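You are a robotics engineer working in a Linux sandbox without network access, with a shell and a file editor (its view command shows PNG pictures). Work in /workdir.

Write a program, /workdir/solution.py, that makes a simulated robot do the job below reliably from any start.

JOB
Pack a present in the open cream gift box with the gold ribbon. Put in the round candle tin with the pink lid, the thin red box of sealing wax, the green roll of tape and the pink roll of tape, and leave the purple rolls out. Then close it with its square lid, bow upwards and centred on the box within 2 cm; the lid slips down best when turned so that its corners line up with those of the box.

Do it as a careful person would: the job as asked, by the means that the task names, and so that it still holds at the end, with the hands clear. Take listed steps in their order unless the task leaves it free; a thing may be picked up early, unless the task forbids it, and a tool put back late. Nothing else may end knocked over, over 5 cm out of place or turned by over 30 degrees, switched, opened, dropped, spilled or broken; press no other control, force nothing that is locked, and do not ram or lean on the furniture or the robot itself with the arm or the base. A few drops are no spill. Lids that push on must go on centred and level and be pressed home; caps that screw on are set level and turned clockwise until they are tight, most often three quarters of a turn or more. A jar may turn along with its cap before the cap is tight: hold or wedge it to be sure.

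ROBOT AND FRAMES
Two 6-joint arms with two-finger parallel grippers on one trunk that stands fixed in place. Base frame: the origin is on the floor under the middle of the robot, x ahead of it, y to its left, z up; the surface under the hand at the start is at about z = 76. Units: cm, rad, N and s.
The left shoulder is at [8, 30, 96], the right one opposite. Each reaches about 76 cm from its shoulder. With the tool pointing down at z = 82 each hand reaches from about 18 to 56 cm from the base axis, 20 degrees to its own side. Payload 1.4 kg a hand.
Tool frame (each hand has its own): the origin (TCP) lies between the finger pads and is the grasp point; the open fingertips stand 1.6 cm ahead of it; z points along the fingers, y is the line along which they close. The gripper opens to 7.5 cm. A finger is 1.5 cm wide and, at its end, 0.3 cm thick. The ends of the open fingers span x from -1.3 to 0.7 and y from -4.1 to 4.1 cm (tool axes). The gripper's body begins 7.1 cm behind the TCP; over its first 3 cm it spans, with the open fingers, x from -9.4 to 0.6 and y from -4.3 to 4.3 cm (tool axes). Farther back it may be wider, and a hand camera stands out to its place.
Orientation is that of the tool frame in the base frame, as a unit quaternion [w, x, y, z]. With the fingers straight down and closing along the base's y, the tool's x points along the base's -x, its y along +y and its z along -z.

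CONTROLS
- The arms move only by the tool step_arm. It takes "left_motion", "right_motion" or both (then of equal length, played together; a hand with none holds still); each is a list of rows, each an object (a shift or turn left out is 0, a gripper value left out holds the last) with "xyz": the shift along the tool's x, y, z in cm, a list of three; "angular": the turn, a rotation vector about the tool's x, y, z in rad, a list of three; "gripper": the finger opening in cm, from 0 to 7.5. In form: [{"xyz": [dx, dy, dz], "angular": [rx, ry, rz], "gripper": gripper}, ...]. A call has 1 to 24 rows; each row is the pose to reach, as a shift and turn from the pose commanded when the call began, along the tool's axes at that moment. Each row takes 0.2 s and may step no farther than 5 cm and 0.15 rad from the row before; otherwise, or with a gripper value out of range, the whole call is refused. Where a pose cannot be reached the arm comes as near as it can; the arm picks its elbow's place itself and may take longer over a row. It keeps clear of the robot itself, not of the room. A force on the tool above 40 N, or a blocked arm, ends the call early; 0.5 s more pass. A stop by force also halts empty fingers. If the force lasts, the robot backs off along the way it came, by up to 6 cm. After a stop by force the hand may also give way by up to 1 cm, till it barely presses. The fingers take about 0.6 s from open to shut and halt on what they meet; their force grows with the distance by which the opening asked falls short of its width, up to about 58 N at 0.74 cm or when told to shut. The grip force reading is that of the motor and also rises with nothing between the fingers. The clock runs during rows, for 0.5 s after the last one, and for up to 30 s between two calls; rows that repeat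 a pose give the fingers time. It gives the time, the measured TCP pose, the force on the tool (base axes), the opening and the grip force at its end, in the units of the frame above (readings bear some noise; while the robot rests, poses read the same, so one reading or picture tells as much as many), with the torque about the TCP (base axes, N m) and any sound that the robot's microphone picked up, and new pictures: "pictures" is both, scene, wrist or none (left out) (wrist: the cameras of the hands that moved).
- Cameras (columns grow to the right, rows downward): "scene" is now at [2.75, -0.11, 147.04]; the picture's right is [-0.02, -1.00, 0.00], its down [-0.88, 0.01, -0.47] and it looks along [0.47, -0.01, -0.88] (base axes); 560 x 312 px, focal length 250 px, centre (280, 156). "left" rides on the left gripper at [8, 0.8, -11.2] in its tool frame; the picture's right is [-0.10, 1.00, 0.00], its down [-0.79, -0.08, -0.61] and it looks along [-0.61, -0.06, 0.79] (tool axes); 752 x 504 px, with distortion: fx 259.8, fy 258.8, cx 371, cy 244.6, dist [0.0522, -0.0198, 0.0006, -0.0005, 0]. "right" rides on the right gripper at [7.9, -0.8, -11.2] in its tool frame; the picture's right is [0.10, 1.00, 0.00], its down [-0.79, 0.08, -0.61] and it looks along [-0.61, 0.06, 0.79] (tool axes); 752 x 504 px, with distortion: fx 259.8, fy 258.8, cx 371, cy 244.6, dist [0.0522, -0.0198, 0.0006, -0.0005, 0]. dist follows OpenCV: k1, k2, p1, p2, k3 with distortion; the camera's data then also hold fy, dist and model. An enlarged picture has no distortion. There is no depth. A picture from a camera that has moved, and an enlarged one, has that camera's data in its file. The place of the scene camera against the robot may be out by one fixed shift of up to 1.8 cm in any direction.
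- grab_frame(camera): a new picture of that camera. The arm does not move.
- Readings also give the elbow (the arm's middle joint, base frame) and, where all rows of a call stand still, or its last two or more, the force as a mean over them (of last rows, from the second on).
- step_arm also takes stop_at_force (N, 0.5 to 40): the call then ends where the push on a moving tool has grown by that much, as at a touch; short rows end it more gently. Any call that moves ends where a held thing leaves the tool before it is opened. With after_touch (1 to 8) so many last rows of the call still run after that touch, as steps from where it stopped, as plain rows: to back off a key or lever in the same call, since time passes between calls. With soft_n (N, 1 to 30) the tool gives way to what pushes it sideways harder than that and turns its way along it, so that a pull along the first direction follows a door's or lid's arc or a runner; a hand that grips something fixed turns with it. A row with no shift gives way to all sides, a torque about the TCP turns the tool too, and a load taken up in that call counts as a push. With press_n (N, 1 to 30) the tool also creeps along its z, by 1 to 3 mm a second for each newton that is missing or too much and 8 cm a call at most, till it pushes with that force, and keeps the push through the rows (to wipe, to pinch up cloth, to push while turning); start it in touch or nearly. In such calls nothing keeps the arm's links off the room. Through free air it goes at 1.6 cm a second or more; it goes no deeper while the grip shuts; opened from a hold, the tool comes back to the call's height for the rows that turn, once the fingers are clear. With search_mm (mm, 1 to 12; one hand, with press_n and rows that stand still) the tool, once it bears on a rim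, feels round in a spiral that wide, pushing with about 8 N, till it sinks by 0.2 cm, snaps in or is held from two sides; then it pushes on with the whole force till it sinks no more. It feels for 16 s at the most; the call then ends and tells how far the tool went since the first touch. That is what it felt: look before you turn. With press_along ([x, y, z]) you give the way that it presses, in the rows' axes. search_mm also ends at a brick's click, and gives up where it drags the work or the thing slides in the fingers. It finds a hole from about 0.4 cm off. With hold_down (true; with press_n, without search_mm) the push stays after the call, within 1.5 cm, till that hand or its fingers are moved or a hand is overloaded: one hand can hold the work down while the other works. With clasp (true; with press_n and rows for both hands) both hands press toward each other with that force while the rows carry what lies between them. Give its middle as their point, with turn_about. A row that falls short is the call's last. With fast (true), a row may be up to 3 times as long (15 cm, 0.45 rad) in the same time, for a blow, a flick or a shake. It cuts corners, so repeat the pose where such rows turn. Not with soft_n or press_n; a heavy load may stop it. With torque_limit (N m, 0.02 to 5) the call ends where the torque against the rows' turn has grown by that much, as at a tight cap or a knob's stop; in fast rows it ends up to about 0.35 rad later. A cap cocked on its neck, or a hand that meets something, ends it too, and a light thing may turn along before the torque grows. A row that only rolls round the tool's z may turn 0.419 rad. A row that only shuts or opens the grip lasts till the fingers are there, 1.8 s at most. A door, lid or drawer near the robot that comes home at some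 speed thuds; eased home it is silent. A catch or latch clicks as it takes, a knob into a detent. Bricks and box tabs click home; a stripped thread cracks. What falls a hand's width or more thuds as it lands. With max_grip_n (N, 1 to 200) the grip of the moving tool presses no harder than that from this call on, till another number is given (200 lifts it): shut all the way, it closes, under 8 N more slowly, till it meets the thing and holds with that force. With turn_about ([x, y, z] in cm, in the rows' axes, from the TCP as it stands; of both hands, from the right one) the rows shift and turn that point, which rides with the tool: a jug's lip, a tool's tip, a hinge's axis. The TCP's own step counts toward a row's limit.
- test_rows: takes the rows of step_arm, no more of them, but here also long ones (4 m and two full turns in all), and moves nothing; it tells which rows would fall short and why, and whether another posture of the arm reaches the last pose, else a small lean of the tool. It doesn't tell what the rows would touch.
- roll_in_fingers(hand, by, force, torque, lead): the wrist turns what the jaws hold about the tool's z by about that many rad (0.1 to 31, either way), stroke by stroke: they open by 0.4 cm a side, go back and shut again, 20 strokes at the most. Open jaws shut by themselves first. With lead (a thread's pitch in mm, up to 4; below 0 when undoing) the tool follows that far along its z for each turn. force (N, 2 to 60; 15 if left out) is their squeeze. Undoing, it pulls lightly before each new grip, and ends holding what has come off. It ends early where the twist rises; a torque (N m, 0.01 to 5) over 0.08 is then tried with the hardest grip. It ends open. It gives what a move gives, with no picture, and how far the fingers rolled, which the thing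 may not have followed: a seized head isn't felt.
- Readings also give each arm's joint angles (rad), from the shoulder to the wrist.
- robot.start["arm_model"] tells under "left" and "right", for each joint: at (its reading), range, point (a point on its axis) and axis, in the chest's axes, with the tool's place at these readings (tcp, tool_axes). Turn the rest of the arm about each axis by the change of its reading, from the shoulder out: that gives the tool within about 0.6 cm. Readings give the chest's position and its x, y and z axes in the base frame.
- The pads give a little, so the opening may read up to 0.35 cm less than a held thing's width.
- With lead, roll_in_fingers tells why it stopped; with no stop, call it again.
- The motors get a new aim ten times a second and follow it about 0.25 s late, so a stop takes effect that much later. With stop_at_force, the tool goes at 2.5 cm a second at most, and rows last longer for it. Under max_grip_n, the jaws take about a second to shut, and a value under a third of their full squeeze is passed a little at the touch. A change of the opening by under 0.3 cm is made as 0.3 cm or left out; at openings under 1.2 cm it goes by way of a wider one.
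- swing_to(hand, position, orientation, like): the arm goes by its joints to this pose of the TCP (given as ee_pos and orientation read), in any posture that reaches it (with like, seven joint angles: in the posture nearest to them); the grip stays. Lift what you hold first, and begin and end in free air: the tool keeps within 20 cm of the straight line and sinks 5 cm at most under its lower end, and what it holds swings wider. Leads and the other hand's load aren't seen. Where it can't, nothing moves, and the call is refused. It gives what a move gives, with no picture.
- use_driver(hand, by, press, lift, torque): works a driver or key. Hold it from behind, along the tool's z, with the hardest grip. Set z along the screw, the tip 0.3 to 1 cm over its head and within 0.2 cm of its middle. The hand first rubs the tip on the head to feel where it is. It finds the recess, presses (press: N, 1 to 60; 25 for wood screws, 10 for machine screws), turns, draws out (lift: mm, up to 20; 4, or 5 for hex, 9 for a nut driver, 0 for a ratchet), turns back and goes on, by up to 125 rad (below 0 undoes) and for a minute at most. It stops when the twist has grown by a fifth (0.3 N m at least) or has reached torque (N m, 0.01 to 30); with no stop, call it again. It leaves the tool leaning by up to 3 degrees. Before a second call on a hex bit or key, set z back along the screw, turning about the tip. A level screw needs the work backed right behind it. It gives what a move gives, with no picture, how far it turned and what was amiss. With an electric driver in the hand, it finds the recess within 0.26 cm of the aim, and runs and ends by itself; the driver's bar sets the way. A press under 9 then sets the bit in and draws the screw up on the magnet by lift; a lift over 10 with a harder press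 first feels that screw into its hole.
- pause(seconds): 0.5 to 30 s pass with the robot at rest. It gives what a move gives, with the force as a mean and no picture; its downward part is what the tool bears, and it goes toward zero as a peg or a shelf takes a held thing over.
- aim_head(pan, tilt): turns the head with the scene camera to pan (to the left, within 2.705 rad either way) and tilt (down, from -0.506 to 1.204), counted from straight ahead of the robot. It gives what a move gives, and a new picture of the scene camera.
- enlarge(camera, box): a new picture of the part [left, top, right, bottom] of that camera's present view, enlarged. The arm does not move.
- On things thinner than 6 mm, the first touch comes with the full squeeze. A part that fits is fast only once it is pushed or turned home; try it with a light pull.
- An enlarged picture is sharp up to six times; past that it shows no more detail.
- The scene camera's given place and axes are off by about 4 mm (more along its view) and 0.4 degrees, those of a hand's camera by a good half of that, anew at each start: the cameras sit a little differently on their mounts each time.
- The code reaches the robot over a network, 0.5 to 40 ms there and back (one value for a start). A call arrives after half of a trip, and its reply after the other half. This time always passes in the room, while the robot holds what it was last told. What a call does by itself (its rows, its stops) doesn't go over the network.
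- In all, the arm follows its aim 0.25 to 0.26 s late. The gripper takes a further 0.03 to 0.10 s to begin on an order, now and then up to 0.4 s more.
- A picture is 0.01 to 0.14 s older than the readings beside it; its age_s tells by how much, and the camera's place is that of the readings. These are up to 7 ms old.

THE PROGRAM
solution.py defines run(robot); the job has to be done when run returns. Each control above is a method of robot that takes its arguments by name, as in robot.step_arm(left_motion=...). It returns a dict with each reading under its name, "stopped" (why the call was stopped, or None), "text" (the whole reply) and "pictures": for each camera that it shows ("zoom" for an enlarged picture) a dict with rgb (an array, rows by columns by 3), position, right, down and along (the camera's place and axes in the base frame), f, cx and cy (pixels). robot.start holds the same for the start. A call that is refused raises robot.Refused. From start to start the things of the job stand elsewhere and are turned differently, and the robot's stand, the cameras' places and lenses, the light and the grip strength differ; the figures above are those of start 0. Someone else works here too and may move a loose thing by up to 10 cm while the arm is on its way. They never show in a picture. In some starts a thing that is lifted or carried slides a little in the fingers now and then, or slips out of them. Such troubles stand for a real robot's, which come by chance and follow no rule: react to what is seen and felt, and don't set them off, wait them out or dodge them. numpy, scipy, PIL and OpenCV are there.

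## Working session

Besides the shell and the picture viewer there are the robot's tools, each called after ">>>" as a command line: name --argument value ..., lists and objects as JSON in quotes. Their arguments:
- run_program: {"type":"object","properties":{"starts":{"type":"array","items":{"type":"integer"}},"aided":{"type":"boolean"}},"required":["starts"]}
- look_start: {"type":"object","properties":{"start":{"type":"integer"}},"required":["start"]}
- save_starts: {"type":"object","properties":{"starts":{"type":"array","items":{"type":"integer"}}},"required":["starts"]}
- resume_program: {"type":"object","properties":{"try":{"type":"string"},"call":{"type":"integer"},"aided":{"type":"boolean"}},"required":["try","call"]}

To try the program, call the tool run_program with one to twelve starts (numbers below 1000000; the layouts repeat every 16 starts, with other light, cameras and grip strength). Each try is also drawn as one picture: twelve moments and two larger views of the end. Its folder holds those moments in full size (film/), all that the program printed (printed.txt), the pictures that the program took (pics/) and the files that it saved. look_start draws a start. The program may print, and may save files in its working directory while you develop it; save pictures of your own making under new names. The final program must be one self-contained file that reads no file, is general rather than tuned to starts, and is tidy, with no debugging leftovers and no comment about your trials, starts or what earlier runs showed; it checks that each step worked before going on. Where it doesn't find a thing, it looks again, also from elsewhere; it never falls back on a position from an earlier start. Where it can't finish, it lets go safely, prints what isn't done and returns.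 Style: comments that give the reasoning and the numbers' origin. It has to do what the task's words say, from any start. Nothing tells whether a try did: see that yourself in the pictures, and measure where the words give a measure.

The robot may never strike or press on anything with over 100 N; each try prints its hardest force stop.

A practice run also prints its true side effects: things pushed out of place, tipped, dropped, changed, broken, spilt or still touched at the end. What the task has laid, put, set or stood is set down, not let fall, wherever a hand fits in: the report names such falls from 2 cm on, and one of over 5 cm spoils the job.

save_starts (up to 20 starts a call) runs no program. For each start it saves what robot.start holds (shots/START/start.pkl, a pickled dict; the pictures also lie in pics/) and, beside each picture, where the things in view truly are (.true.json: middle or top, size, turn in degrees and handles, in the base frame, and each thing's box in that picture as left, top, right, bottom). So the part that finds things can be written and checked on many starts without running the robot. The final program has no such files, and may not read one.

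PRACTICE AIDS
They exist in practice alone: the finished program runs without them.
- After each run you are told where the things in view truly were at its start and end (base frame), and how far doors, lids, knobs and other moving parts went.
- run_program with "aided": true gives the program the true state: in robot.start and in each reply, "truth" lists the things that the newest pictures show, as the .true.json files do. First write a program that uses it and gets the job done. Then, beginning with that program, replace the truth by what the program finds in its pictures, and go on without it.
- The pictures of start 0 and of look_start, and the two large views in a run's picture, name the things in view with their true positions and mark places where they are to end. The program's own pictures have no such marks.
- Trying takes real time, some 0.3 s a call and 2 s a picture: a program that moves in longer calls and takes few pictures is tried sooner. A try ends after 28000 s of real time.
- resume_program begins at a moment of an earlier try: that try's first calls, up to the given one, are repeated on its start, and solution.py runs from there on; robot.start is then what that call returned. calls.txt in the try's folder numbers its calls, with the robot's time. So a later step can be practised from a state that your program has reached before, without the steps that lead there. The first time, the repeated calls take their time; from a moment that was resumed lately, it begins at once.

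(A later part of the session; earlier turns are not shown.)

```bash
cd /workdir && cat src/40_gripper.py src/50_hand.py
```

```text
# ---------------------------------------------------------------------------
# The gripper's shape in tool axes, measured in side views of it.
# ---------------------------------------------------------------------------

OPEN = 7.5
# A finger is a wedge both ways: at each z, how far back (-x) it reaches and how thick it is.
FINGER_Z = np.array([1.6, 1.0, 0.0, -1.0, -2.0, -3.0, -4.0, -4.8, -5.4, -7.0])
FINGER_BACK = np.array([-0.5, -1.1, -1.95, -2.8, -3.7, -4.6, -5.8, -7.2, -9.4, -9.4])
FINGER_THICK = np.array([0.25, 0.3, 0.5, 0.7, 1.05, 1.47, 1.9, 2.25, 2.4, 2.4])
FINGER_FRONT = 0.65
# Blocks as (lowest corner, highest corner): the rail, the motor and the wrist behind it.
BODY = [((-9.4, -4.3, -9.0), (0.65, 4.3, -6.3)), ((-7.3, -2.9, -20.0), (-1.5, 2.9, -9.0))]
# The camera on its rod, as balls (x, y, z, radius) that cover it on either hand.
CAMERA = np.array([(x, 0, -11.5, 0.7) for x in np.arange(-1.5, 6.1, 0.75)]
                  + [(7.6, y, -11.7, 1.6) for y in (-0.8, 0.8)])


def corners(low, high):
    return np.array(np.meshgrid(*zip(low, high)), float).reshape(3, -1).T


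def finger_section(z, opening, side):
    back, thick = (np.interp(-z, -FINGER_Z, table) for table in (FINGER_BACK, FINGER_THICK))
    return np.array([(x, side * (opening / 2 + y), z) for x in (FINGER_FRONT, back) for y in (0, thick)])


def skin(low, high, spacing):
    """Points on the faces of a block."""
    steps = [np.linspace(a, b, 2 + int((b - a) / spacing)) for a, b in zip(low, high)]
    grid = np.array(np.meshgrid(*steps)).reshape(3, -1).T
    return grid[(np.isclose(grid, low) | np.isclose(grid, high)).any(1)]


def gripper_cloud(opening):
    """Points on the fingers, the rail and the motor, for checks of clearance."""
    points = [skin(*BODY[0], 2.5), [(-4.4, 0, -18) + p for p in circle(2.9, 0, 1, 8)[:, :3]],
              [(-4.4, 0, -12) + p for p in circle(2.9, 0, 1, 8)[:, :3]]]
    for side in (1, -1):
        for z in np.r_[np.linspace(1.6, -5.4, 11), -7]:
            section = finger_section(z, opening, side)
            points += [section, np.linspace(section[1], section[3], 2 + int(-section[3, 0] / 2.2))[1:-1]]
    return np.vstack(points)


def hide_gripper(view, tool, opening):
    for side in (1, -1):
        for z0, z1 in zip(FINGER_Z[:-1], FINGER_Z[1:]):
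            view.hide(carry(tool, np.vstack([finger_section(z, opening, side) for z in (z0, z1)])))
    for low, high in BODY:
        view.hide(carry(tool, corners(low, high)))


def finger_silhouette():
    """Points and tangents along the open fingers as the hand's camera sees them.

    The visible back edge is the chamfer's, a little ahead of FINGER_BACK.
    """
    levels = [1.6, 1, 0, -1, -2, -3, -4]
    back = [(x, 3.75, z) for x, z in zip([-0.41, -0.96, -1.83, -2.46, -3.09, -3.72], levels)]
    outer = [(0.6, 3.75 + y, z) for y, z in zip([0.17, 0.29, 0.5, 0.67, 1.05, 1.47, 1.89], levels)]
    rows = [edge(np.array(a), np.array(b), Z, 0.2, 0.1)
            for line in (back, outer) for a, b in zip(line, line[1:])]
    rows = np.vstack(rows + [edge(np.array([0.6, 3.8, 1.4]), np.array([0.6, 3.95, 1.4]), Z, 0.03, 0)])
    rows = np.vstack([rows, rows * np.tile([1, -1, 1], 3)])
    return rows[:, :3], rows[:, 3:6]


def camera_seat(views, mount):
    """How far the camera sits from its nominal mount, from the open fingers in several pictures.

    The fingers stand still in the picture while the background changes, so their edges add up.
    """
    points, tangents = finger_silhouette()
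    offsets = np.arange(-16, 16.01, 0.25)
    colours = [cv2.GaussianBlur(view.rgb.astype(np.float32), (0, 0), 0.8) for view in views]
    seat = np.zeros(3)
    for span in (0.7, 0.14):
        def project(p):
            return views[0].project(p, shifted(mount, seat))
        at, normals = across(project, points, tangents, tangents)
        line = at[:, None] + offsets[:, None] * normals[:, None]
        contrast = sum(np.log1p(np.linalg.norm(View.sample(image, line + normals[:, None])
                                               - View.sample(image, line - normals[:, None]), axis=2) / 8)
                       for image in colours)
        slope = np.stack([((project(points + 0.02 * a) - at) * normals).sum(1) / 0.02 for a in np.eye(3)])
        trials = np.stack(np.meshgrid(*[np.linspace(-span, span, 17)] * 3), -1).reshape(-1, 3)
        index = np.clip(np.round((16 - trials @ slope) * 4).astype(int), 0, len(offsets) - 1)
        seat = seat + trials[contrast[np.arange(len(at)), index].mean(1).argmax()]
    return seat


# ---------------------------------------------------------------------------
# One arm: its readings, its calibration and its moves.
# ---------------------------------------------------------------------------

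WORK_MIDDLE = np.array([45.0, 0.0, DESK])
# What may lie between the readings and the truth: an offset in each joint (the wrist's are the
# large ones), a shift and turn of the tool, and a shift and turn of the whole arm against the
# desk as the scene camera places it. Once these are fitted, LOOK_NOISE is what remains.
CALIBRATION_SPREAD = np.array([0.015, 0.015, 0.015, 0.04, 0.04, 0.05,
                               0.7, 0.7, 0.7, 0.006, 0.006, 0.006,
                               1.2, 1.2, 0.6, 0.007, 0.007, 0.007])
LOOK_NOISE = np.array([0.1, 0.1, 0.08, 0.003, 0.003, 0.003])
# How far each joint trails its command through friction, and how much more than a small step
# must be commanded within that band; both fitted to the readings after small random steps.
DEAD_BAND = np.array([0.004, 0.012, 0.005, 0.004, 0.005, 0.004])
STICKINESS = np.array([0.7, 3.0, 1.0, 0.7, 1.5, 1.0])
CLEAR_HEIGHT = DESK + 15  # over the box (9.7) and the rack of stickers behind it (13)
# The robot's own platform, as test_rows outlines it, and the parts of the hand that may meet it
# or the shoulder: the camera and the corners of the rail, as balls.
PLATFORM_FRONT, PLATFORM_TOP, SHOULDER_RADIUS = 17.4, 86.2, 7.0
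OUTERMOST = np.array([(7.9, 0, -11.2, 2.0)] + [(x, y, -6.5, 1.2) for x in (0.6, -9.4) for y in (-4.3, 4.3)]
                     + [(0, y, 1.6, 1.2) for y in (-4, 4)])


class Setback(Exception):
    """A step didn't work out; the job has to look again."""


class ShortFall(Setback):
    """The arm couldn't take a pose, though it met nothing."""


def steps(A, B, shift, angle):
    apart = difference(A, B)
    return 1 + int(max(np.linalg.norm(apart[:3]) / shift, np.linalg.norm(apart[3:]) / angle))


class Hand:
    def __init__(self, robot, side):
        self.robot, self.side = robot, side
        self.chain = Chain(robot.start, side)
        self.reply = robot.start
        self.aim = self.reading()  # the pose last commanded, in terms of the readings
        self.mount = inv(self.reading()) @ View(robot.start["pictures"][side]).given
        self.sag = np.zeros(6)
        self.load = self.grip = None  # the thing that it holds, and the tool's pose in its frame
        self.origin = None  # where that thing stood
        self.way_out = []  # the poses by which it came into a tight place
        self.adrift = False
        self.forget()

    def forget(self):
        self.calibrated, self.seat = False, np.zeros(3)
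        self.errors = np.zeros(len(CALIBRATION_SPREAD))
        self.doubt = np.diag(CALIBRATION_SPREAD ** 2)

    def reading(self):
        w, x, y, z = self.reply[self.side + "_orientation"]
        return pose(Rotation.from_quat([x, y, z, w]).as_matrix(), self.reply[self.side + "_ee_pos"])

    def opening(self):
        return self.reply[self.side + "_opening"]

    def holds(self):
        """Whether the fingers stand at the load's width, less the 0.2 cm that their pads give."""
        return -0.7 < self.opening() - (width_of(self.load.shape) - 0.2) < 0.4

    def joints(self):
        return self.chain.inverse(self.reading())[0]

    def corrected(self, q, errors):
        """The tool frame to which the camera's nominal mount refers."""
        return (nudge(errors[12:], WORK_MIDDLE) @ self.chain.forward(q + errors[:6])
                @ nudge(errors[6:12], np.zeros(3)))

    def pose(self, q=None):
        """Where the fingers truly are."""
        return self.corrected(self.joints() if q is None else q, self.errors) @ pose(position=-self.seat)

    def solve(self, T):
        """The readings at which the fingers truly stand at T (one pose or a stack), and the
        ease of that posture: under 0 it can't be taken, from 1 on it is comfortable."""
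        bare = (inv(nudge(self.errors[12:], WORK_MIDDLE)) @ T @ pose(position=self.seat)
                @ inv(nudge(self.errors[6:12], np.zeros(3))))
        q, spare = self.chain.inverse(bare)
        q = q - self.errors[:6]
        balls = carry(bare, OUTERMOST[:, :3])
        room = np.minimum(gap(balls[..., 0] - PLATFORM_FRONT, balls[..., 2] - PLATFORM_TOP),
                          np.linalg.norm(balls - self.chain.points[1], axis=-1) - SHOULDER_RADIUS)
        room = (room - OUTERMOST[:, 3]).min(-1)
        # Near full stretch the arm follows badly, and so does a wrist bent by over 1.2 rad.
        return q, np.minimum.reduce([(spare - 0.8) / 2.2, (1.2 - q[..., 3]) / 0.15, (room - 0.3) / 1.5,
                                     (self.chain.margin(q) - 0.1) / 0.2])

    def locate(self, view):
        """Give a picture of this hand's camera its best pose, and mask the gripper in it."""
        view.joints = self.chain.inverse(view.given @ inv(self.mount))[0]
        view.tool = self.pose(view.joints)
        frame = self.corrected(view.joints, self.errors)
        view.pose = frame @ self.mount
        view.pivot = frame[:3, 3]
        view.slopes = np.transpose([difference(self.corrected(view.joints, self.errors + 1e-4 * e), frame)
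                                    for e in np.eye(len(self.errors))]) / 1e-4
        view.doubt = view.slopes @ self.doubt @ view.slopes.T + np.diag(LOOK_NOISE ** 2)
        return view

    def look(self):
        view = self.locate(View(self.robot.grab_frame(camera=self.side)["pictures"][self.side]))
        hide_gripper(view, view.tool, self.opening())
        return view

    def learn(self, fit):
        """Kalman update of the calibration from where a fit found the camera."""
        view = fit.view
        gain = self.doubt @ view.slopes.T @ np.linalg.inv(view.doubt)
        self.errors = self.errors + gain @ fit.step[:6]
        self.doubt = self.doubt - gain @ (view.doubt - fit.covariance[:6, :6]) @ gain.T

    def send(self, aims, opening=None, **options):
        """Play commanded poses as rows, 24 to a call. Raises Setback if a call is cut short."""
        for first in range(0, len(aims), 24):
            rows = []
            for T in aims[first:first + 24]:
                step = inv(self.aim) @ T
                rows.append({"xyz": step[:3, 3].tolist(),
                             "angular": Rotation.from_matrix(step[:3, :3]).as_rotvec().tolist()})
                if opening is not None:
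                    rows[-1]["gripper"] = float(np.clip(opening, 0, OPEN))
            self.reply = self.robot.step_arm(**{self.side + "_motion": rows}, **options)
            self.aim = T
            if self.reply["stopped"] or "out of reach" in self.reply["text"]:
                note('STOPPED', self.reply["stopped"], [l for l in self.reply["text"].split("\n") if "reach" in l])
                # The next rows count from about where the hand stands, until `anchor` makes it exact.
                self.aim, self.sag, self.adrift = self.reading(), np.zeros(6), True
                if self.reply["stopped"]:
                    raise Setback(self.reply["stopped"])
                raise ShortFall(f"the {self.side} hand fell short")

    def anchor(self):
        """In free air: make the commanded pose known again, by the one command that names it outright."""
        here = {argument: list(self.reply[f"{self.side}_{name}"]) for argument, name in (
            ("position", "ee_pos"), ("orientation", "orientation"), ("like", "joint angles"))}
        aim, self.reply = self.reading(), self.robot.swing_to(hand=self.side, **here)
        self.aim, self.sag, self.adrift = aim, np.zeros(6), False

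    def play(self, postures, opening=None, pace=3.5):
        """Pass through these joint readings, at most `pace` cm to a row.

        Friction lets each joint trail its command by a dead band, so the command leads by as
        much. Whatever trails beyond the band is sag, and is added too.
        """
        q, aims = self.joints(), [self.aim]
        lead = self.chain.inverse(self.aim)[0] - q
        drag = np.clip(lead - self.sag, -DEAD_BAND, DEAD_BAND)
        self.sag = np.clip(lead - drag, -2.5 * DEAD_BAND, 2.5 * DEAD_BAND)
        for posture in postures:
            drag = np.clip(drag + STICKINESS * (posture - q), -DEAD_BAND, DEAD_BAND)
            q, start, end = posture, aims[-1], self.chain.forward(posture + drag + self.sag)
            rows = steps(start, end, pace + 1, 0.14)
            aims += [between(start, end, k / rows) for k in range(1, rows + 1)]
        self.send(aims[1:], opening)

    def within_reach(self, T):
        """T, leaning outward if it is too far for the arm, or moved outward if it is too near."""
        out = (T[:3, 3] - self.chain.base) * (1, 1, 0)
        out /= np.linalg.norm(out)
        amount = np.arange(50)[:, None]
        leaning = pose(turn(np.radians(amount) * np.cross(out, Z)) @ T[:3, :3], T[:3, 3])
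        choices = np.stack([leaning, shifted(T, 0.15 * amount * (out + X))], 1).reshape(-1, 4, 4)
        return choices[np.minimum(self.solve(choices)[1], 0).argmax()]

    def aloft(self, T):
        """T, raised until the hand and its load pass over everything."""
        points = np.vstack([gripper_cloud(OPEN), CAMERA[:, :3] + (1.5, 0, 1.5)]
                           + ([carry(inv(self.grip), self.load.shape.hull)] if self.load else []))
        for _ in range(3):
            T = self.within_reach(shifted(T, max(CLEAR_HEIGHT - carry(T, points)[:, 2].min(), 0) * Z))
        return T

    def line(self, start, end, pace):
        rows = steps(start, end, pace, min(0.1, pace / 10))
        return [self.solve(self.within_reach(between(start, end, k / rows)))[0] for k in range(1, rows + 1)]

    def glide(self, T, opening=None, pace=2.0):
        self.play(self.line(self.pose(), T, pace), opening, pace)

    def travel(self, T, opening=None):
        """Rise, swing across by the joints, and come down to T."""
        if self.adrift:
            self.glide(self.aloft(shifted(self.pose(), 2 * Z)), opening)
            self.anchor()
        up, over = self.aloft(self.pose()), self.aloft(T)
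        start, end = self.solve(up)[0], self.solve(over)[0]
        rows = max(steps(up, over, 3.0, 0.11), int(np.abs(end - start).max() / 0.11))
        across = [self.solve(self.aloft(self.pose(q)))[0] for q in np.linspace(start, end, rows + 1)[1:]]
        self.play(self.line(self.pose(), up, 2.0) + across + self.line(over, T, 2.0), opening)

    def settle(self, T, tolerance=0.12, tries=5, sink=0.0):
        """Creep onto T. Returns how far off the hand stays, which is much only if it is blocked.

        It may stay up to `sink` too low: on a way down, rising again would only take up the
        joints' slack the wrong way.
        """
        for attempt in range(tries + 1):
            low = np.clip(self.pose()[2, 3] - T[2, 3], -sink, 0)
            target = self.solve(self.within_reach(shifted(T, low * Z)))[0]
            miss = difference(self.pose(), self.pose(target))
            if attempt == tries or np.linalg.norm(miss * [1, 1, 0.7, 6, 6, 6]) < tolerance:
                note('  settle', attempt, miss[:3], np.degrees(miss[3:]))
                return miss[:3]
            self.play([target])

    def enter(self, T, tolerance, tries=4, sink=0.0):
        """One careful leg into a tight place. Returns how far off the hand stays."""
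        self.way_out.append(self.pose())
        self.glide(T, pace=0.8)
        return self.settle(T, tolerance, tries, sink)

    def back_out(self):
        while self.way_out:
            self.glide(self.way_out.pop(), pace=1.0)

    def let_go(self, opening):
        self.load = None
        self.send([self.aim] * 3, opening)

    def shut(self, force):
        """Grip with this force, and return the opening at which the fingers came to rest."""
        self.send([self.aim] * 6, 0, max_grip_n=force)
        return self.opening()

    def park(self):
        """Off to the side, where the arm hides nothing from the head, but still over the desk."""
        side = 1 if self.side == "left" else -1
        T = pose(tool_axes(0.26 * side, 0.2), (38, 42 * side, 96))
        if np.linalg.norm(difference(self.pose(), T)) > 4 or not self.load and self.opening() < OPEN - 1:
            self.travel(T, None if self.load else OPEN)
```

```bash
cd /workdir && cat src/60_plan.py src/70_world.py
```

```text
# ---------------------------------------------------------------------------
# Planning: poses that keep the gripper clear of everything and that the arm can take.
# A plan's cost is about 0 where it is roomy and passes 1 where the hand would graze something.
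# ---------------------------------------------------------------------------

RIM = DESK + BOX_HEIGHT
PAD_X = -0.35  # the middle of the fingertips' pads
RELEASE = 0.4  # how much wider than a thing the fingers open inside the box


def optimise(cost, middle, span, rounds=36, size=130):
    """Differential evolution within middle +- span. Returns the least cost and its numbers."""
    random = np.random.default_rng(0)
    low, high = np.subtract(middle, span), np.add(middle, span)
    herd = random.uniform(low, high, (12 * size, len(span)))
    costs = cost(herd)
    for _ in range(rounds):
        best = np.argsort(costs)[:size // 3]
        a, b, c = herd[random.choice(best, (3, size))]
        trials = np.clip(a + 0.7 * (b - c), low, high)
        herd, costs = np.vstack([herd[best], trials]), np.r_[costs[best], cost(trials)]
    return costs.min(), herd[costs.argmin()]


def tightness(clearance, scale=0.45):
    """1 at a graze, a tenth at 1 cm; within a collision it goes on rising evenly."""
    return np.exp(-np.maximum(clearance, 0) / scale) + np.maximum(-clearance, 0) / scale


def strain(hand, tools):
    ease = hand.solve(tools)[1]
    return 0.4 * (1 - np.clip(ease, 0, 1)) ** 2 + np.where(ease < 0, 2 - ease, 0)


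def clearance(tools, opening, obstacles):
    """The least distance from the gripper at each pose to solids, listed as (shape, pose)."""
    sight = np.linspace(0, CAMERA[-1, :3], 12)  # the camera has to see between the fingers
    balls = np.vstack([np.pad(np.vstack([gripper_cloud(opening), sight]), ((0, 0), (0, 1))), CAMERA])
    least = np.full(len(tools), 9.0)
    for shape, T in obstacles:
        distance = shape.distance(carry(inv(T) @ tools, balls[:, :3])) - balls[:, 3]
        least = np.minimum(least, distance.min(1))
    return least


def width_of(shape):
    return 2 * RIBBON_HALF if shape is LID else 2 * shape.half[1]


def grip_on(shape, tilt):
    """The tool's pose in a thing's frame: leaning by tilt along its x, closing across it."""
    axes = tool_axes(0, tilt)
    # Heights of the fingertips and of the middle of the pinch. The lid is held by its knot, the
    # standing wax box by its upper 2.2 cm and flat things with the tips just off the desk.
    if shape is LID:
        tips, pinch = LID_HEIGHT + 0.35, KNOT_TOP - 0.8
    else:
        tips = max(shape.height - 1.9, 0.3)
        pinch = max(tips + 0.9, shape.height - 1.2)
    height = tips - (axes @ (FINGER_FRONT, 0, FINGER_Z[0]))[2]
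    along = (pinch - height - PAD_X * axes[2, 0]) / axes[2, 2]
    return pose(axes, pinch * Z - axes @ (PAD_X, 0, along))


def plan_pick(hand, shape, T, tilt, obstacles):
    """The cost and the thing's frame, turned so that grip_on gives the best grasp."""
    yaws = np.arange(0, 2 * np.pi - 0.01, shape.period or np.radians(5))
    frames = T @ pose(turn(yaws[:, None] * Z))
    tools = frames @ grip_on(shape, tilt)
    opening = min(width_of(shape) + 2.2, OPEN)
    cost = (tightness(clearance(tools, opening, obstacles), 0.8)
            + np.maximum(strain(hand, tools), strain(hand, shifted(tools, 3 * Z)))
            + 0.03 * hand.solve(tools)[0][:, 5] ** 2)
    # Beyond the job's things stands clutter that isn't modelled, up to 12 cm tall: keep over
    # the thing or on the near side of it.
    body = carry(tools, np.vstack([gripper_cloud(opening), CAMERA[:, :3]]))
    beyond = np.where(body[..., 2] < DESK + 12.5, body[..., 0] - T[0, 3], 0).max(1)
    cost += 0.03 * np.maximum(beyond - 6, 0) * (T[0, 3] + beyond > 50)
    return cost.min(), frames[cost.argmin()]


def plan_relay(hand, taker, tilt, obstacles):
    """The cost and the place on the desk for a hand's load, from where `taker` can grasp it anew.

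    The places tried lie in the middle of the desk, in front of all clutter.
    """
    shape = hand.load.shape
    frames = np.array([upright(x, y, DESK, yaw) for x in range(40, 47, 2) for y in range(-15, 16, 3)
                       for yaw in np.arange(24) * np.pi / 12])
    giving, *taking = (strain(who, frames @ grip) + tightness(clearance(frames @ grip, OPEN, obstacles), 1.2)
                       for who, grip in [(hand, hand.grip)] + [
                           (taker, upright(0, 0, 0, yaw) @ grip_on(shape, tilt)) for yaw in (0, np.pi)])
    room = np.min([other.outside(carry(inv(T) @ frames, shape.foot)).min(1) for other, T in obstacles], 0)
    cost = giving + np.minimum(*taking) + tightness(room - 1, 1.2)
    return cost.min(), frames[cost.argmin()]


def rest_height(centres, packed):
    """For places in the box, the height of the highest thing under them."""
    return np.max([np.full(len(centres), BOX_FLOOR)]
                  + [(shape.outside(carry(inv(T), centres)) < 0) * (T[2, 3] + shape.height) for shape, T in packed], 0)


def plan_place(hand, shape, grip, box, packed):
    """The cost, the thing's pose in the box, and the shift from there to its way in at the rim.

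    The gripper's rail is nearly as long as the box is wide, so the hand goes in leaning, with
    the camera hanging outside the near wall. `packed` lists (shape, pose) in the box's frame.
    """
    cloud = gripper_cloud(min(width_of(shape) + RELEASE, OPEN))
    inner = BOX_HALF - BOX_WALL

    def unpack(trials):
        centre = np.c_[trials[:, :2], np.zeros(len(trials))]
        rest, off_centre = rest_height(centre, packed), np.zeros(len(trials))
        for other, T in packed:  # only the tapes are stacked, and only on the round things' middles
            on = np.isclose(rest, T[2, 3] + other.height)
            apart = np.hypot(*(centre - T[:3, 3])[:, :2].T)
            off_centre += on * (np.maximum(apart - other.half[1] + 1.9, 0) + 9 * (other is WAX) + 3 * (shape is WAX))
        axes = turn(trials[:, 2:3] * Z) @ turn(np.c_[trials[:, 3:5], np.zeros(len(trials))])
        low = (shape.hull @ axes[:, 2].T).min(0)
        frames = pose(axes, centre + (rest + trials[:, 5] - low)[:, None] * Z)
        entry = np.c_[trials[:, 6:], BOX_HEIGHT + 0.8 - rest - trials[:, 5]]
        return frames, entry, rest, off_centre

    def cost(trials):
        frames, entry, rest, off_centre = unpack(trials)
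        total = np.maximum(strain(hand, box @ frames @ grip), strain(hand, box @ shifted(frames, entry) @ grip))
        total += (0.5 * off_centre + 0.25 * (frames[:, 2, 3] - rest) + 0.02 * np.hypot(*entry[:, :2].T)
                  + 3 * trials[:, 3] ** 2 * (shape is WAX))
        if not packed:  # leave room beside the first thing
            total -= 0.15 * np.sqrt(np.abs(trials[:, :2]) + 0.1).sum(1) + 0.1 * np.abs(trials[:, :2]).min(1)
        worth = total < np.sort(total)[:200].max() + 1  # skip what is hopeless already
        frames, entry, rest = frames[worth], entry[worth], rest[worth]
        # A graze only pushes the box aside, but fingers that open against two walls would lift it.
        fingers = carry(frames @ grip, cloud)
        sunk = np.where(fingers[..., 2:] < BOX_HEIGHT + 0.3, fingers, frames[:, None, :3, 3])
        total[worth] += 3 * tightness(2 * inner - np.ptp(sunk[..., :2], axis=1).max(1), 0.22)
        least = np.full(len(frames), 9.0)
        for share in (0, 0.3, 0.6, 0.9):
            at = shifted(frames, share * entry)
            fingers, thing, camera = carry(at @ grip, cloud), carry(at, shape.hull), carry(at @ grip, CAMERA[:, :3])
            inside = np.concatenate([fingers, thing], 1)
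            gaps = [gap(inner - np.maximum(np.abs(inside[..., 0]), np.abs(inside[..., 1])), inside[..., 2] - BOX_HEIGHT),
                    gap(np.abs(BOX.outside(camera) + BOX_WALL / 2), camera[..., 2] - BOX_HEIGHT) - CAMERA[:, 3],
                    fingers[..., 2] - BOX_FLOOR + 1.2]
            for other, T in packed if share < 0.5 else []:
                under = (T[2, 3] + other.height < rest + 0.01)[:, None]
                gaps += [other.distance(carry(inv(T), fingers)) + 1.2 * under,
                         other.distance(carry(inv(T), thing)) + 9 * under]
            least = np.minimum(least, np.min([g.min(1) for g in gaps], 0))
        total[worth] += tightness(least)
        total[~worth] += 9
        return total

    toward = box[:3, 3] - hand.chain.base
    facing = np.arctan2(toward[1], toward[0]) - yaw_of(box)
    room = inner - shape.half[1]
    least, best = optimise(cost, [0, 0, facing, 0, 0, 0.6, 0, 0], [room, room, 2.0, 0.25, 0.25, 0.6, 2.5, 2.5])
    frames, entry = unpack(best[None])[:2]
    return least, frames[0], entry[0]


def plan_look(hand, target, height):
    """The cost and the pose from which the hand's camera looks straight down on a point."""
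    def tools(trials):
        axes = turn(trials[:, :1] * Z) @ turn(trials[:, 1:2] * X) @ turn(-trials[:, 2:3] * Y) @ DOWN
        eye = target + np.c_[trials[:, 3:], np.full(len(trials), height)]
        return pose(axes, eye - axes @ hand.mount[:3, 3])

    def cost(trials):
        cameras = tools(trials) @ hand.mount
        right, down, ahead = np.einsum("nij,ni->jn", cameras[:, :3, :3], target - cameras[:, :3, 3])
        # The gripper fills the picture's lower half, so the point belongs 0.4 rad above its middle.
        return (strain(hand, tools(trials)) + 0.1 * np.hypot(*trials[:, 3:].T) + 0.02 * trials[:, 0] ** 2
                + np.arctan2(right, ahead) ** 2 + 3 * (np.arctan2(down, ahead) + 0.4) ** 2)

    least, best = optimise(cost, [0, 0, 0.1, 0, 0], [2.6, 0.7, 0.6, 8, 8])
    return least, tools(best[None])[0]


# ---------------------------------------------------------------------------
# Telling the things apart, and finding them with the head's camera.
# ---------------------------------------------------------------------------

WORK_AREA = np.array([[14.0, -54.0], [74.0, 46.0]])  # all that the hands can reach


def tint(view, T, points):
    """The logarithms of red / green and blue / green at points of a thing; NaN if hidden or burnt out."""
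    colours = view.colours(carry(T, points))
    usable = colours[colours[:, 1] < 248]
    if len(usable) <= max(2, len(colours) / 4):
        return np.full(2, np.nan)
    colour = np.median(usable, 0) + 5
    return np.log(colour[[0, 2]] / colour[1])


def tape_colour(view, shape, T):
    """Judged on the shaded side wall where 4 pixels of it show, since the top is often burnt out.

    Red and blue add up to about -0.2 on the green roll and +0.2 on the pink one; blue alone is
    under -0.05 on both, and over 0.2 on a purple one.
    """
    eye = carry(inv(T), view.pose[:3, 3])
    ring = circle(1, 0, 1, 40)[:, :3]
    facing = ring[ring @ eye > 0.6 * np.hypot(*eye[:2])] * TAPE_RADIUS
    tints = [tint(view, T, ring * (TAPE_RADIUS + TAPE_BORE) / 2 + TAPE_HEIGHT * Z)]
    if view.focal[0] * TAPE_HEIGHT * (np.hypot(*eye[:2]) - TAPE_RADIUS) / (eye @ eye) > 4:
        tints.insert(0, tint(view, T, np.vstack([facing + height * Z for height in (0.5, 0.75, 1.0)])))
    red, blue = next((t for t in tints if not np.isnan(t[0])), tints[0])
    note('      ~tint', red, blue)
    return "purple" if blue > 0.08 else "green" if red + blue < -0.03 else "pink" if red > 0 else None


def tin_colour(view, shape, T):
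    red, blue = tint(view, T, circle(2.1, TIN_HEIGHT, 1, 24)[:, :3])
    return "pink" if 0.02 < red < 0.7 and red + blue > -0.05 and blue < 0.1 else None


def wax_colour(view, shape, T):
    """Red at both ends and in the middle, as far as they show."""
    reds = [tint(view, T, np.array([(x + step, y * shape.half[1], shape.height)
                                    for step in (-0.4, 0, 0.4) for y in (-0.4, 0.4)]))[0] for x in (-4.2, 0, 4.2)]
    return "red" if np.fmin.reduce(reds) > 0.55 else None


def ribbon_colour(view, shape, T):
    """The ribbon and the bow make a cross that has less blue than the quarters between, burnt out or not."""
    def blue(ways, distances):
        colours = view.colours(carry(T, np.vstack([k * ways for k in distances]) + LID_HEIGHT * Z)) + 5
        return colours[:, 2] / colours[:, 1]
    cross, quarters = blue(SIDES, range(1, 7)), blue(SIDES + np.roll(SIDES, 1, 0), (3, 4, 5))
    return "gold" if len(quarters) and np.sum(cross < 0.8 * np.median(quarters)) > 5 else None


def merit(fit):
    return fit.support[0] * fit.shown[0] ** 0.2


class Thing:
    def __init__(self, name, shapes, colour=None, judge=None):
        self.name, self.shapes, self.colour, self.judge = name, shapes, colour, judge
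        self.shape, self.pose = shapes[0], None  # pose is None while it isn't on the desk, or not found

    def sightings(self, view, low, high, count=3, support=0.65, floor=DESK, leeway=0):
        """Fits of this thing between two corners, the best first; `sure` marks those of its colour.

        It stands at height `floor`; `leeway` widens the spread of its pose.
        """
        guesses = [(shape, T) for shape in self.shapes for T in search(view, shape, low, high, floor, count)]
        fits = [Fit(view, [(shape, T, view.on_desk + leeway)], reach=0.5 + np.max(leeway) / 2) for shape, T in guesses]
        if self.pose is not None and np.all((low < self.pose[:2, 3]) & (self.pose[:2, 3] < high)):
            fits += [Fit(view, [(self.shape, self.pose, view.on_desk + leeway)], reach=reach) for reach in (0.5, 1.2)]
        for f in fits: note('    ~sight', self.name, f.poses[0][:3,3], float(np.degrees(yaw_of(f.poses[0]))), float(np.degrees(lean_of(f.poses[0]))), f.support, f.shown, self.judge and self.judge(view, f.things[0][0], f.poses[0]))
        kept = []
        for fit in fits:
            if fit.support[0] > support and fit.shown[0] > 0.35:
                colour = self.judge and self.judge(view, fit.things[0][0], fit.poses[0])
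                # Glare or shade can spoil a colour; an outline just where the thing was needs none.
                stayed = self.moved(fit) < 1.2
                fit.sure = colour == self.colour or stayed and fit.support[0] > 0.6
                if colour in (self.colour, None):
                    kept.append((fit.sure + merit(fit) + 0.15 * stayed, fit))
        return [fit for _, fit in sorted(kept, key=lambda entry: -entry[0])]

    def near(self, view, middle, radius, sure=True, **where):
        fits = self.sightings(view, middle[:2] - radius, middle[:2] + radius, 2 if radius < 5 else 4, **where)
        return fits[0] if fits and (fits[0].sure or not sure) else None

    def aligned(self, T):
        """Of the poses that look the same as T, the one turned most like the last known."""
        if self.pose is None:
            return T
        apart = yaw_of(self.pose) - yaw_of(T)
        return T @ upright(0, 0, 0, apart - (wrap(apart, self.shape.period) if self.shape.period else 0))

    def moved(self, fit):
        """How far a sighting puts the thing's farthest part from where it was thought to be."""
        if self.pose is None or fit.things[0][0] is not self.shape:
            return np.inf
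        apart = difference(self.aligned(fit.poses[0]), self.pose)
        return np.hypot(*apart[:2]) + abs(apart[5]) * self.shape.half.max()

    def take(self, fit):
        self.shape = fit.things[0][0]
        self.pose = self.aligned(fit.poses[0])

    def hull(self):
        return carry(self.pose, self.shape.hull)


class Head:
    def __init__(self, robot):
        self.robot, self.whole = robot, None
        self.rise = None  # how much higher the camera is than it is said to be

    def view(self, picture):
        view = View(picture)
        if self.rise is None:
            view.on_desk = view.on_desk + (0, 0, 1.2, 0.005, 0.005, 0)
        else:
            view.pose = shifted(view.given, self.rise * Z)
        return view

    def aim(self, pan, tilt):
        self.whole = self.view(self.robot.aim_head(pan=pan, tilt=tilt)["pictures"]["scene"])

    def zoom(self, points, margin=1.6):
        """A new picture that just holds these points, enlarged six times at the most."""
        pixels, full = self.whole.project(points), np.array(self.whole.tone.shape[::-1])
        low, high = pixels.min(0), pixels.max(0)
        size = full * np.clip(margin * ((high - low) / full).max(), 1 / 6, 1)
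        corner = np.clip((low + high - size) / 2, 0, full - size)
        box = np.round(np.r_[corner, corner + size]).astype(int).tolist()
        return self.view(self.robot.enlarge(camera="scene", box=box)["pictures"]["zoom"])

    def find(self, things):
        """Search the whole work area, and check each find in a close-up. Returns the fits."""
        wide = self.zoom(corners((*WORK_AREA[0] + 8, DESK), (*WORK_AREA[1] - 4, DESK)), 1.0)
        fits = {}
        for thing in things:
            for rough in thing.sightings(wide, *WORK_AREA, count=5, support=0.5)[:3]:
                shape, T, _ = rough.things[0]
                # A close-up of the dark desk is overexposed, so the wide picture's colour will do.
                fit = thing.near(self.zoom(carry(T, shape.hull)), T[:3, 3], 2, not rough.sure, support=0.7)
                note('    ~close', thing.name, T[:2, 3], rough.support, rough.sure, fit and (fit.support, fit.sure))
                if fit:
                    fits[thing] = fit
                    break
        # The camera's given height may be out by 2 cm; the large things' sizes tell by how much.
        heights = [fit.poses[0][2, 3] for fit in fits.values() if fit.things[0][0] in (BOX, LID)]
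        if self.rise is None and heights:
            note('rise', heights)
            self.rise = DESK - np.mean(heights)
            fits = {thing: thing.near(self.view(fit.view.picture), fit.poses[0][:3, 3], 2, sure=False)
                    for thing, fit in fits.items()}
        return {thing: fit for thing, fit in fits.items() if fit}
```

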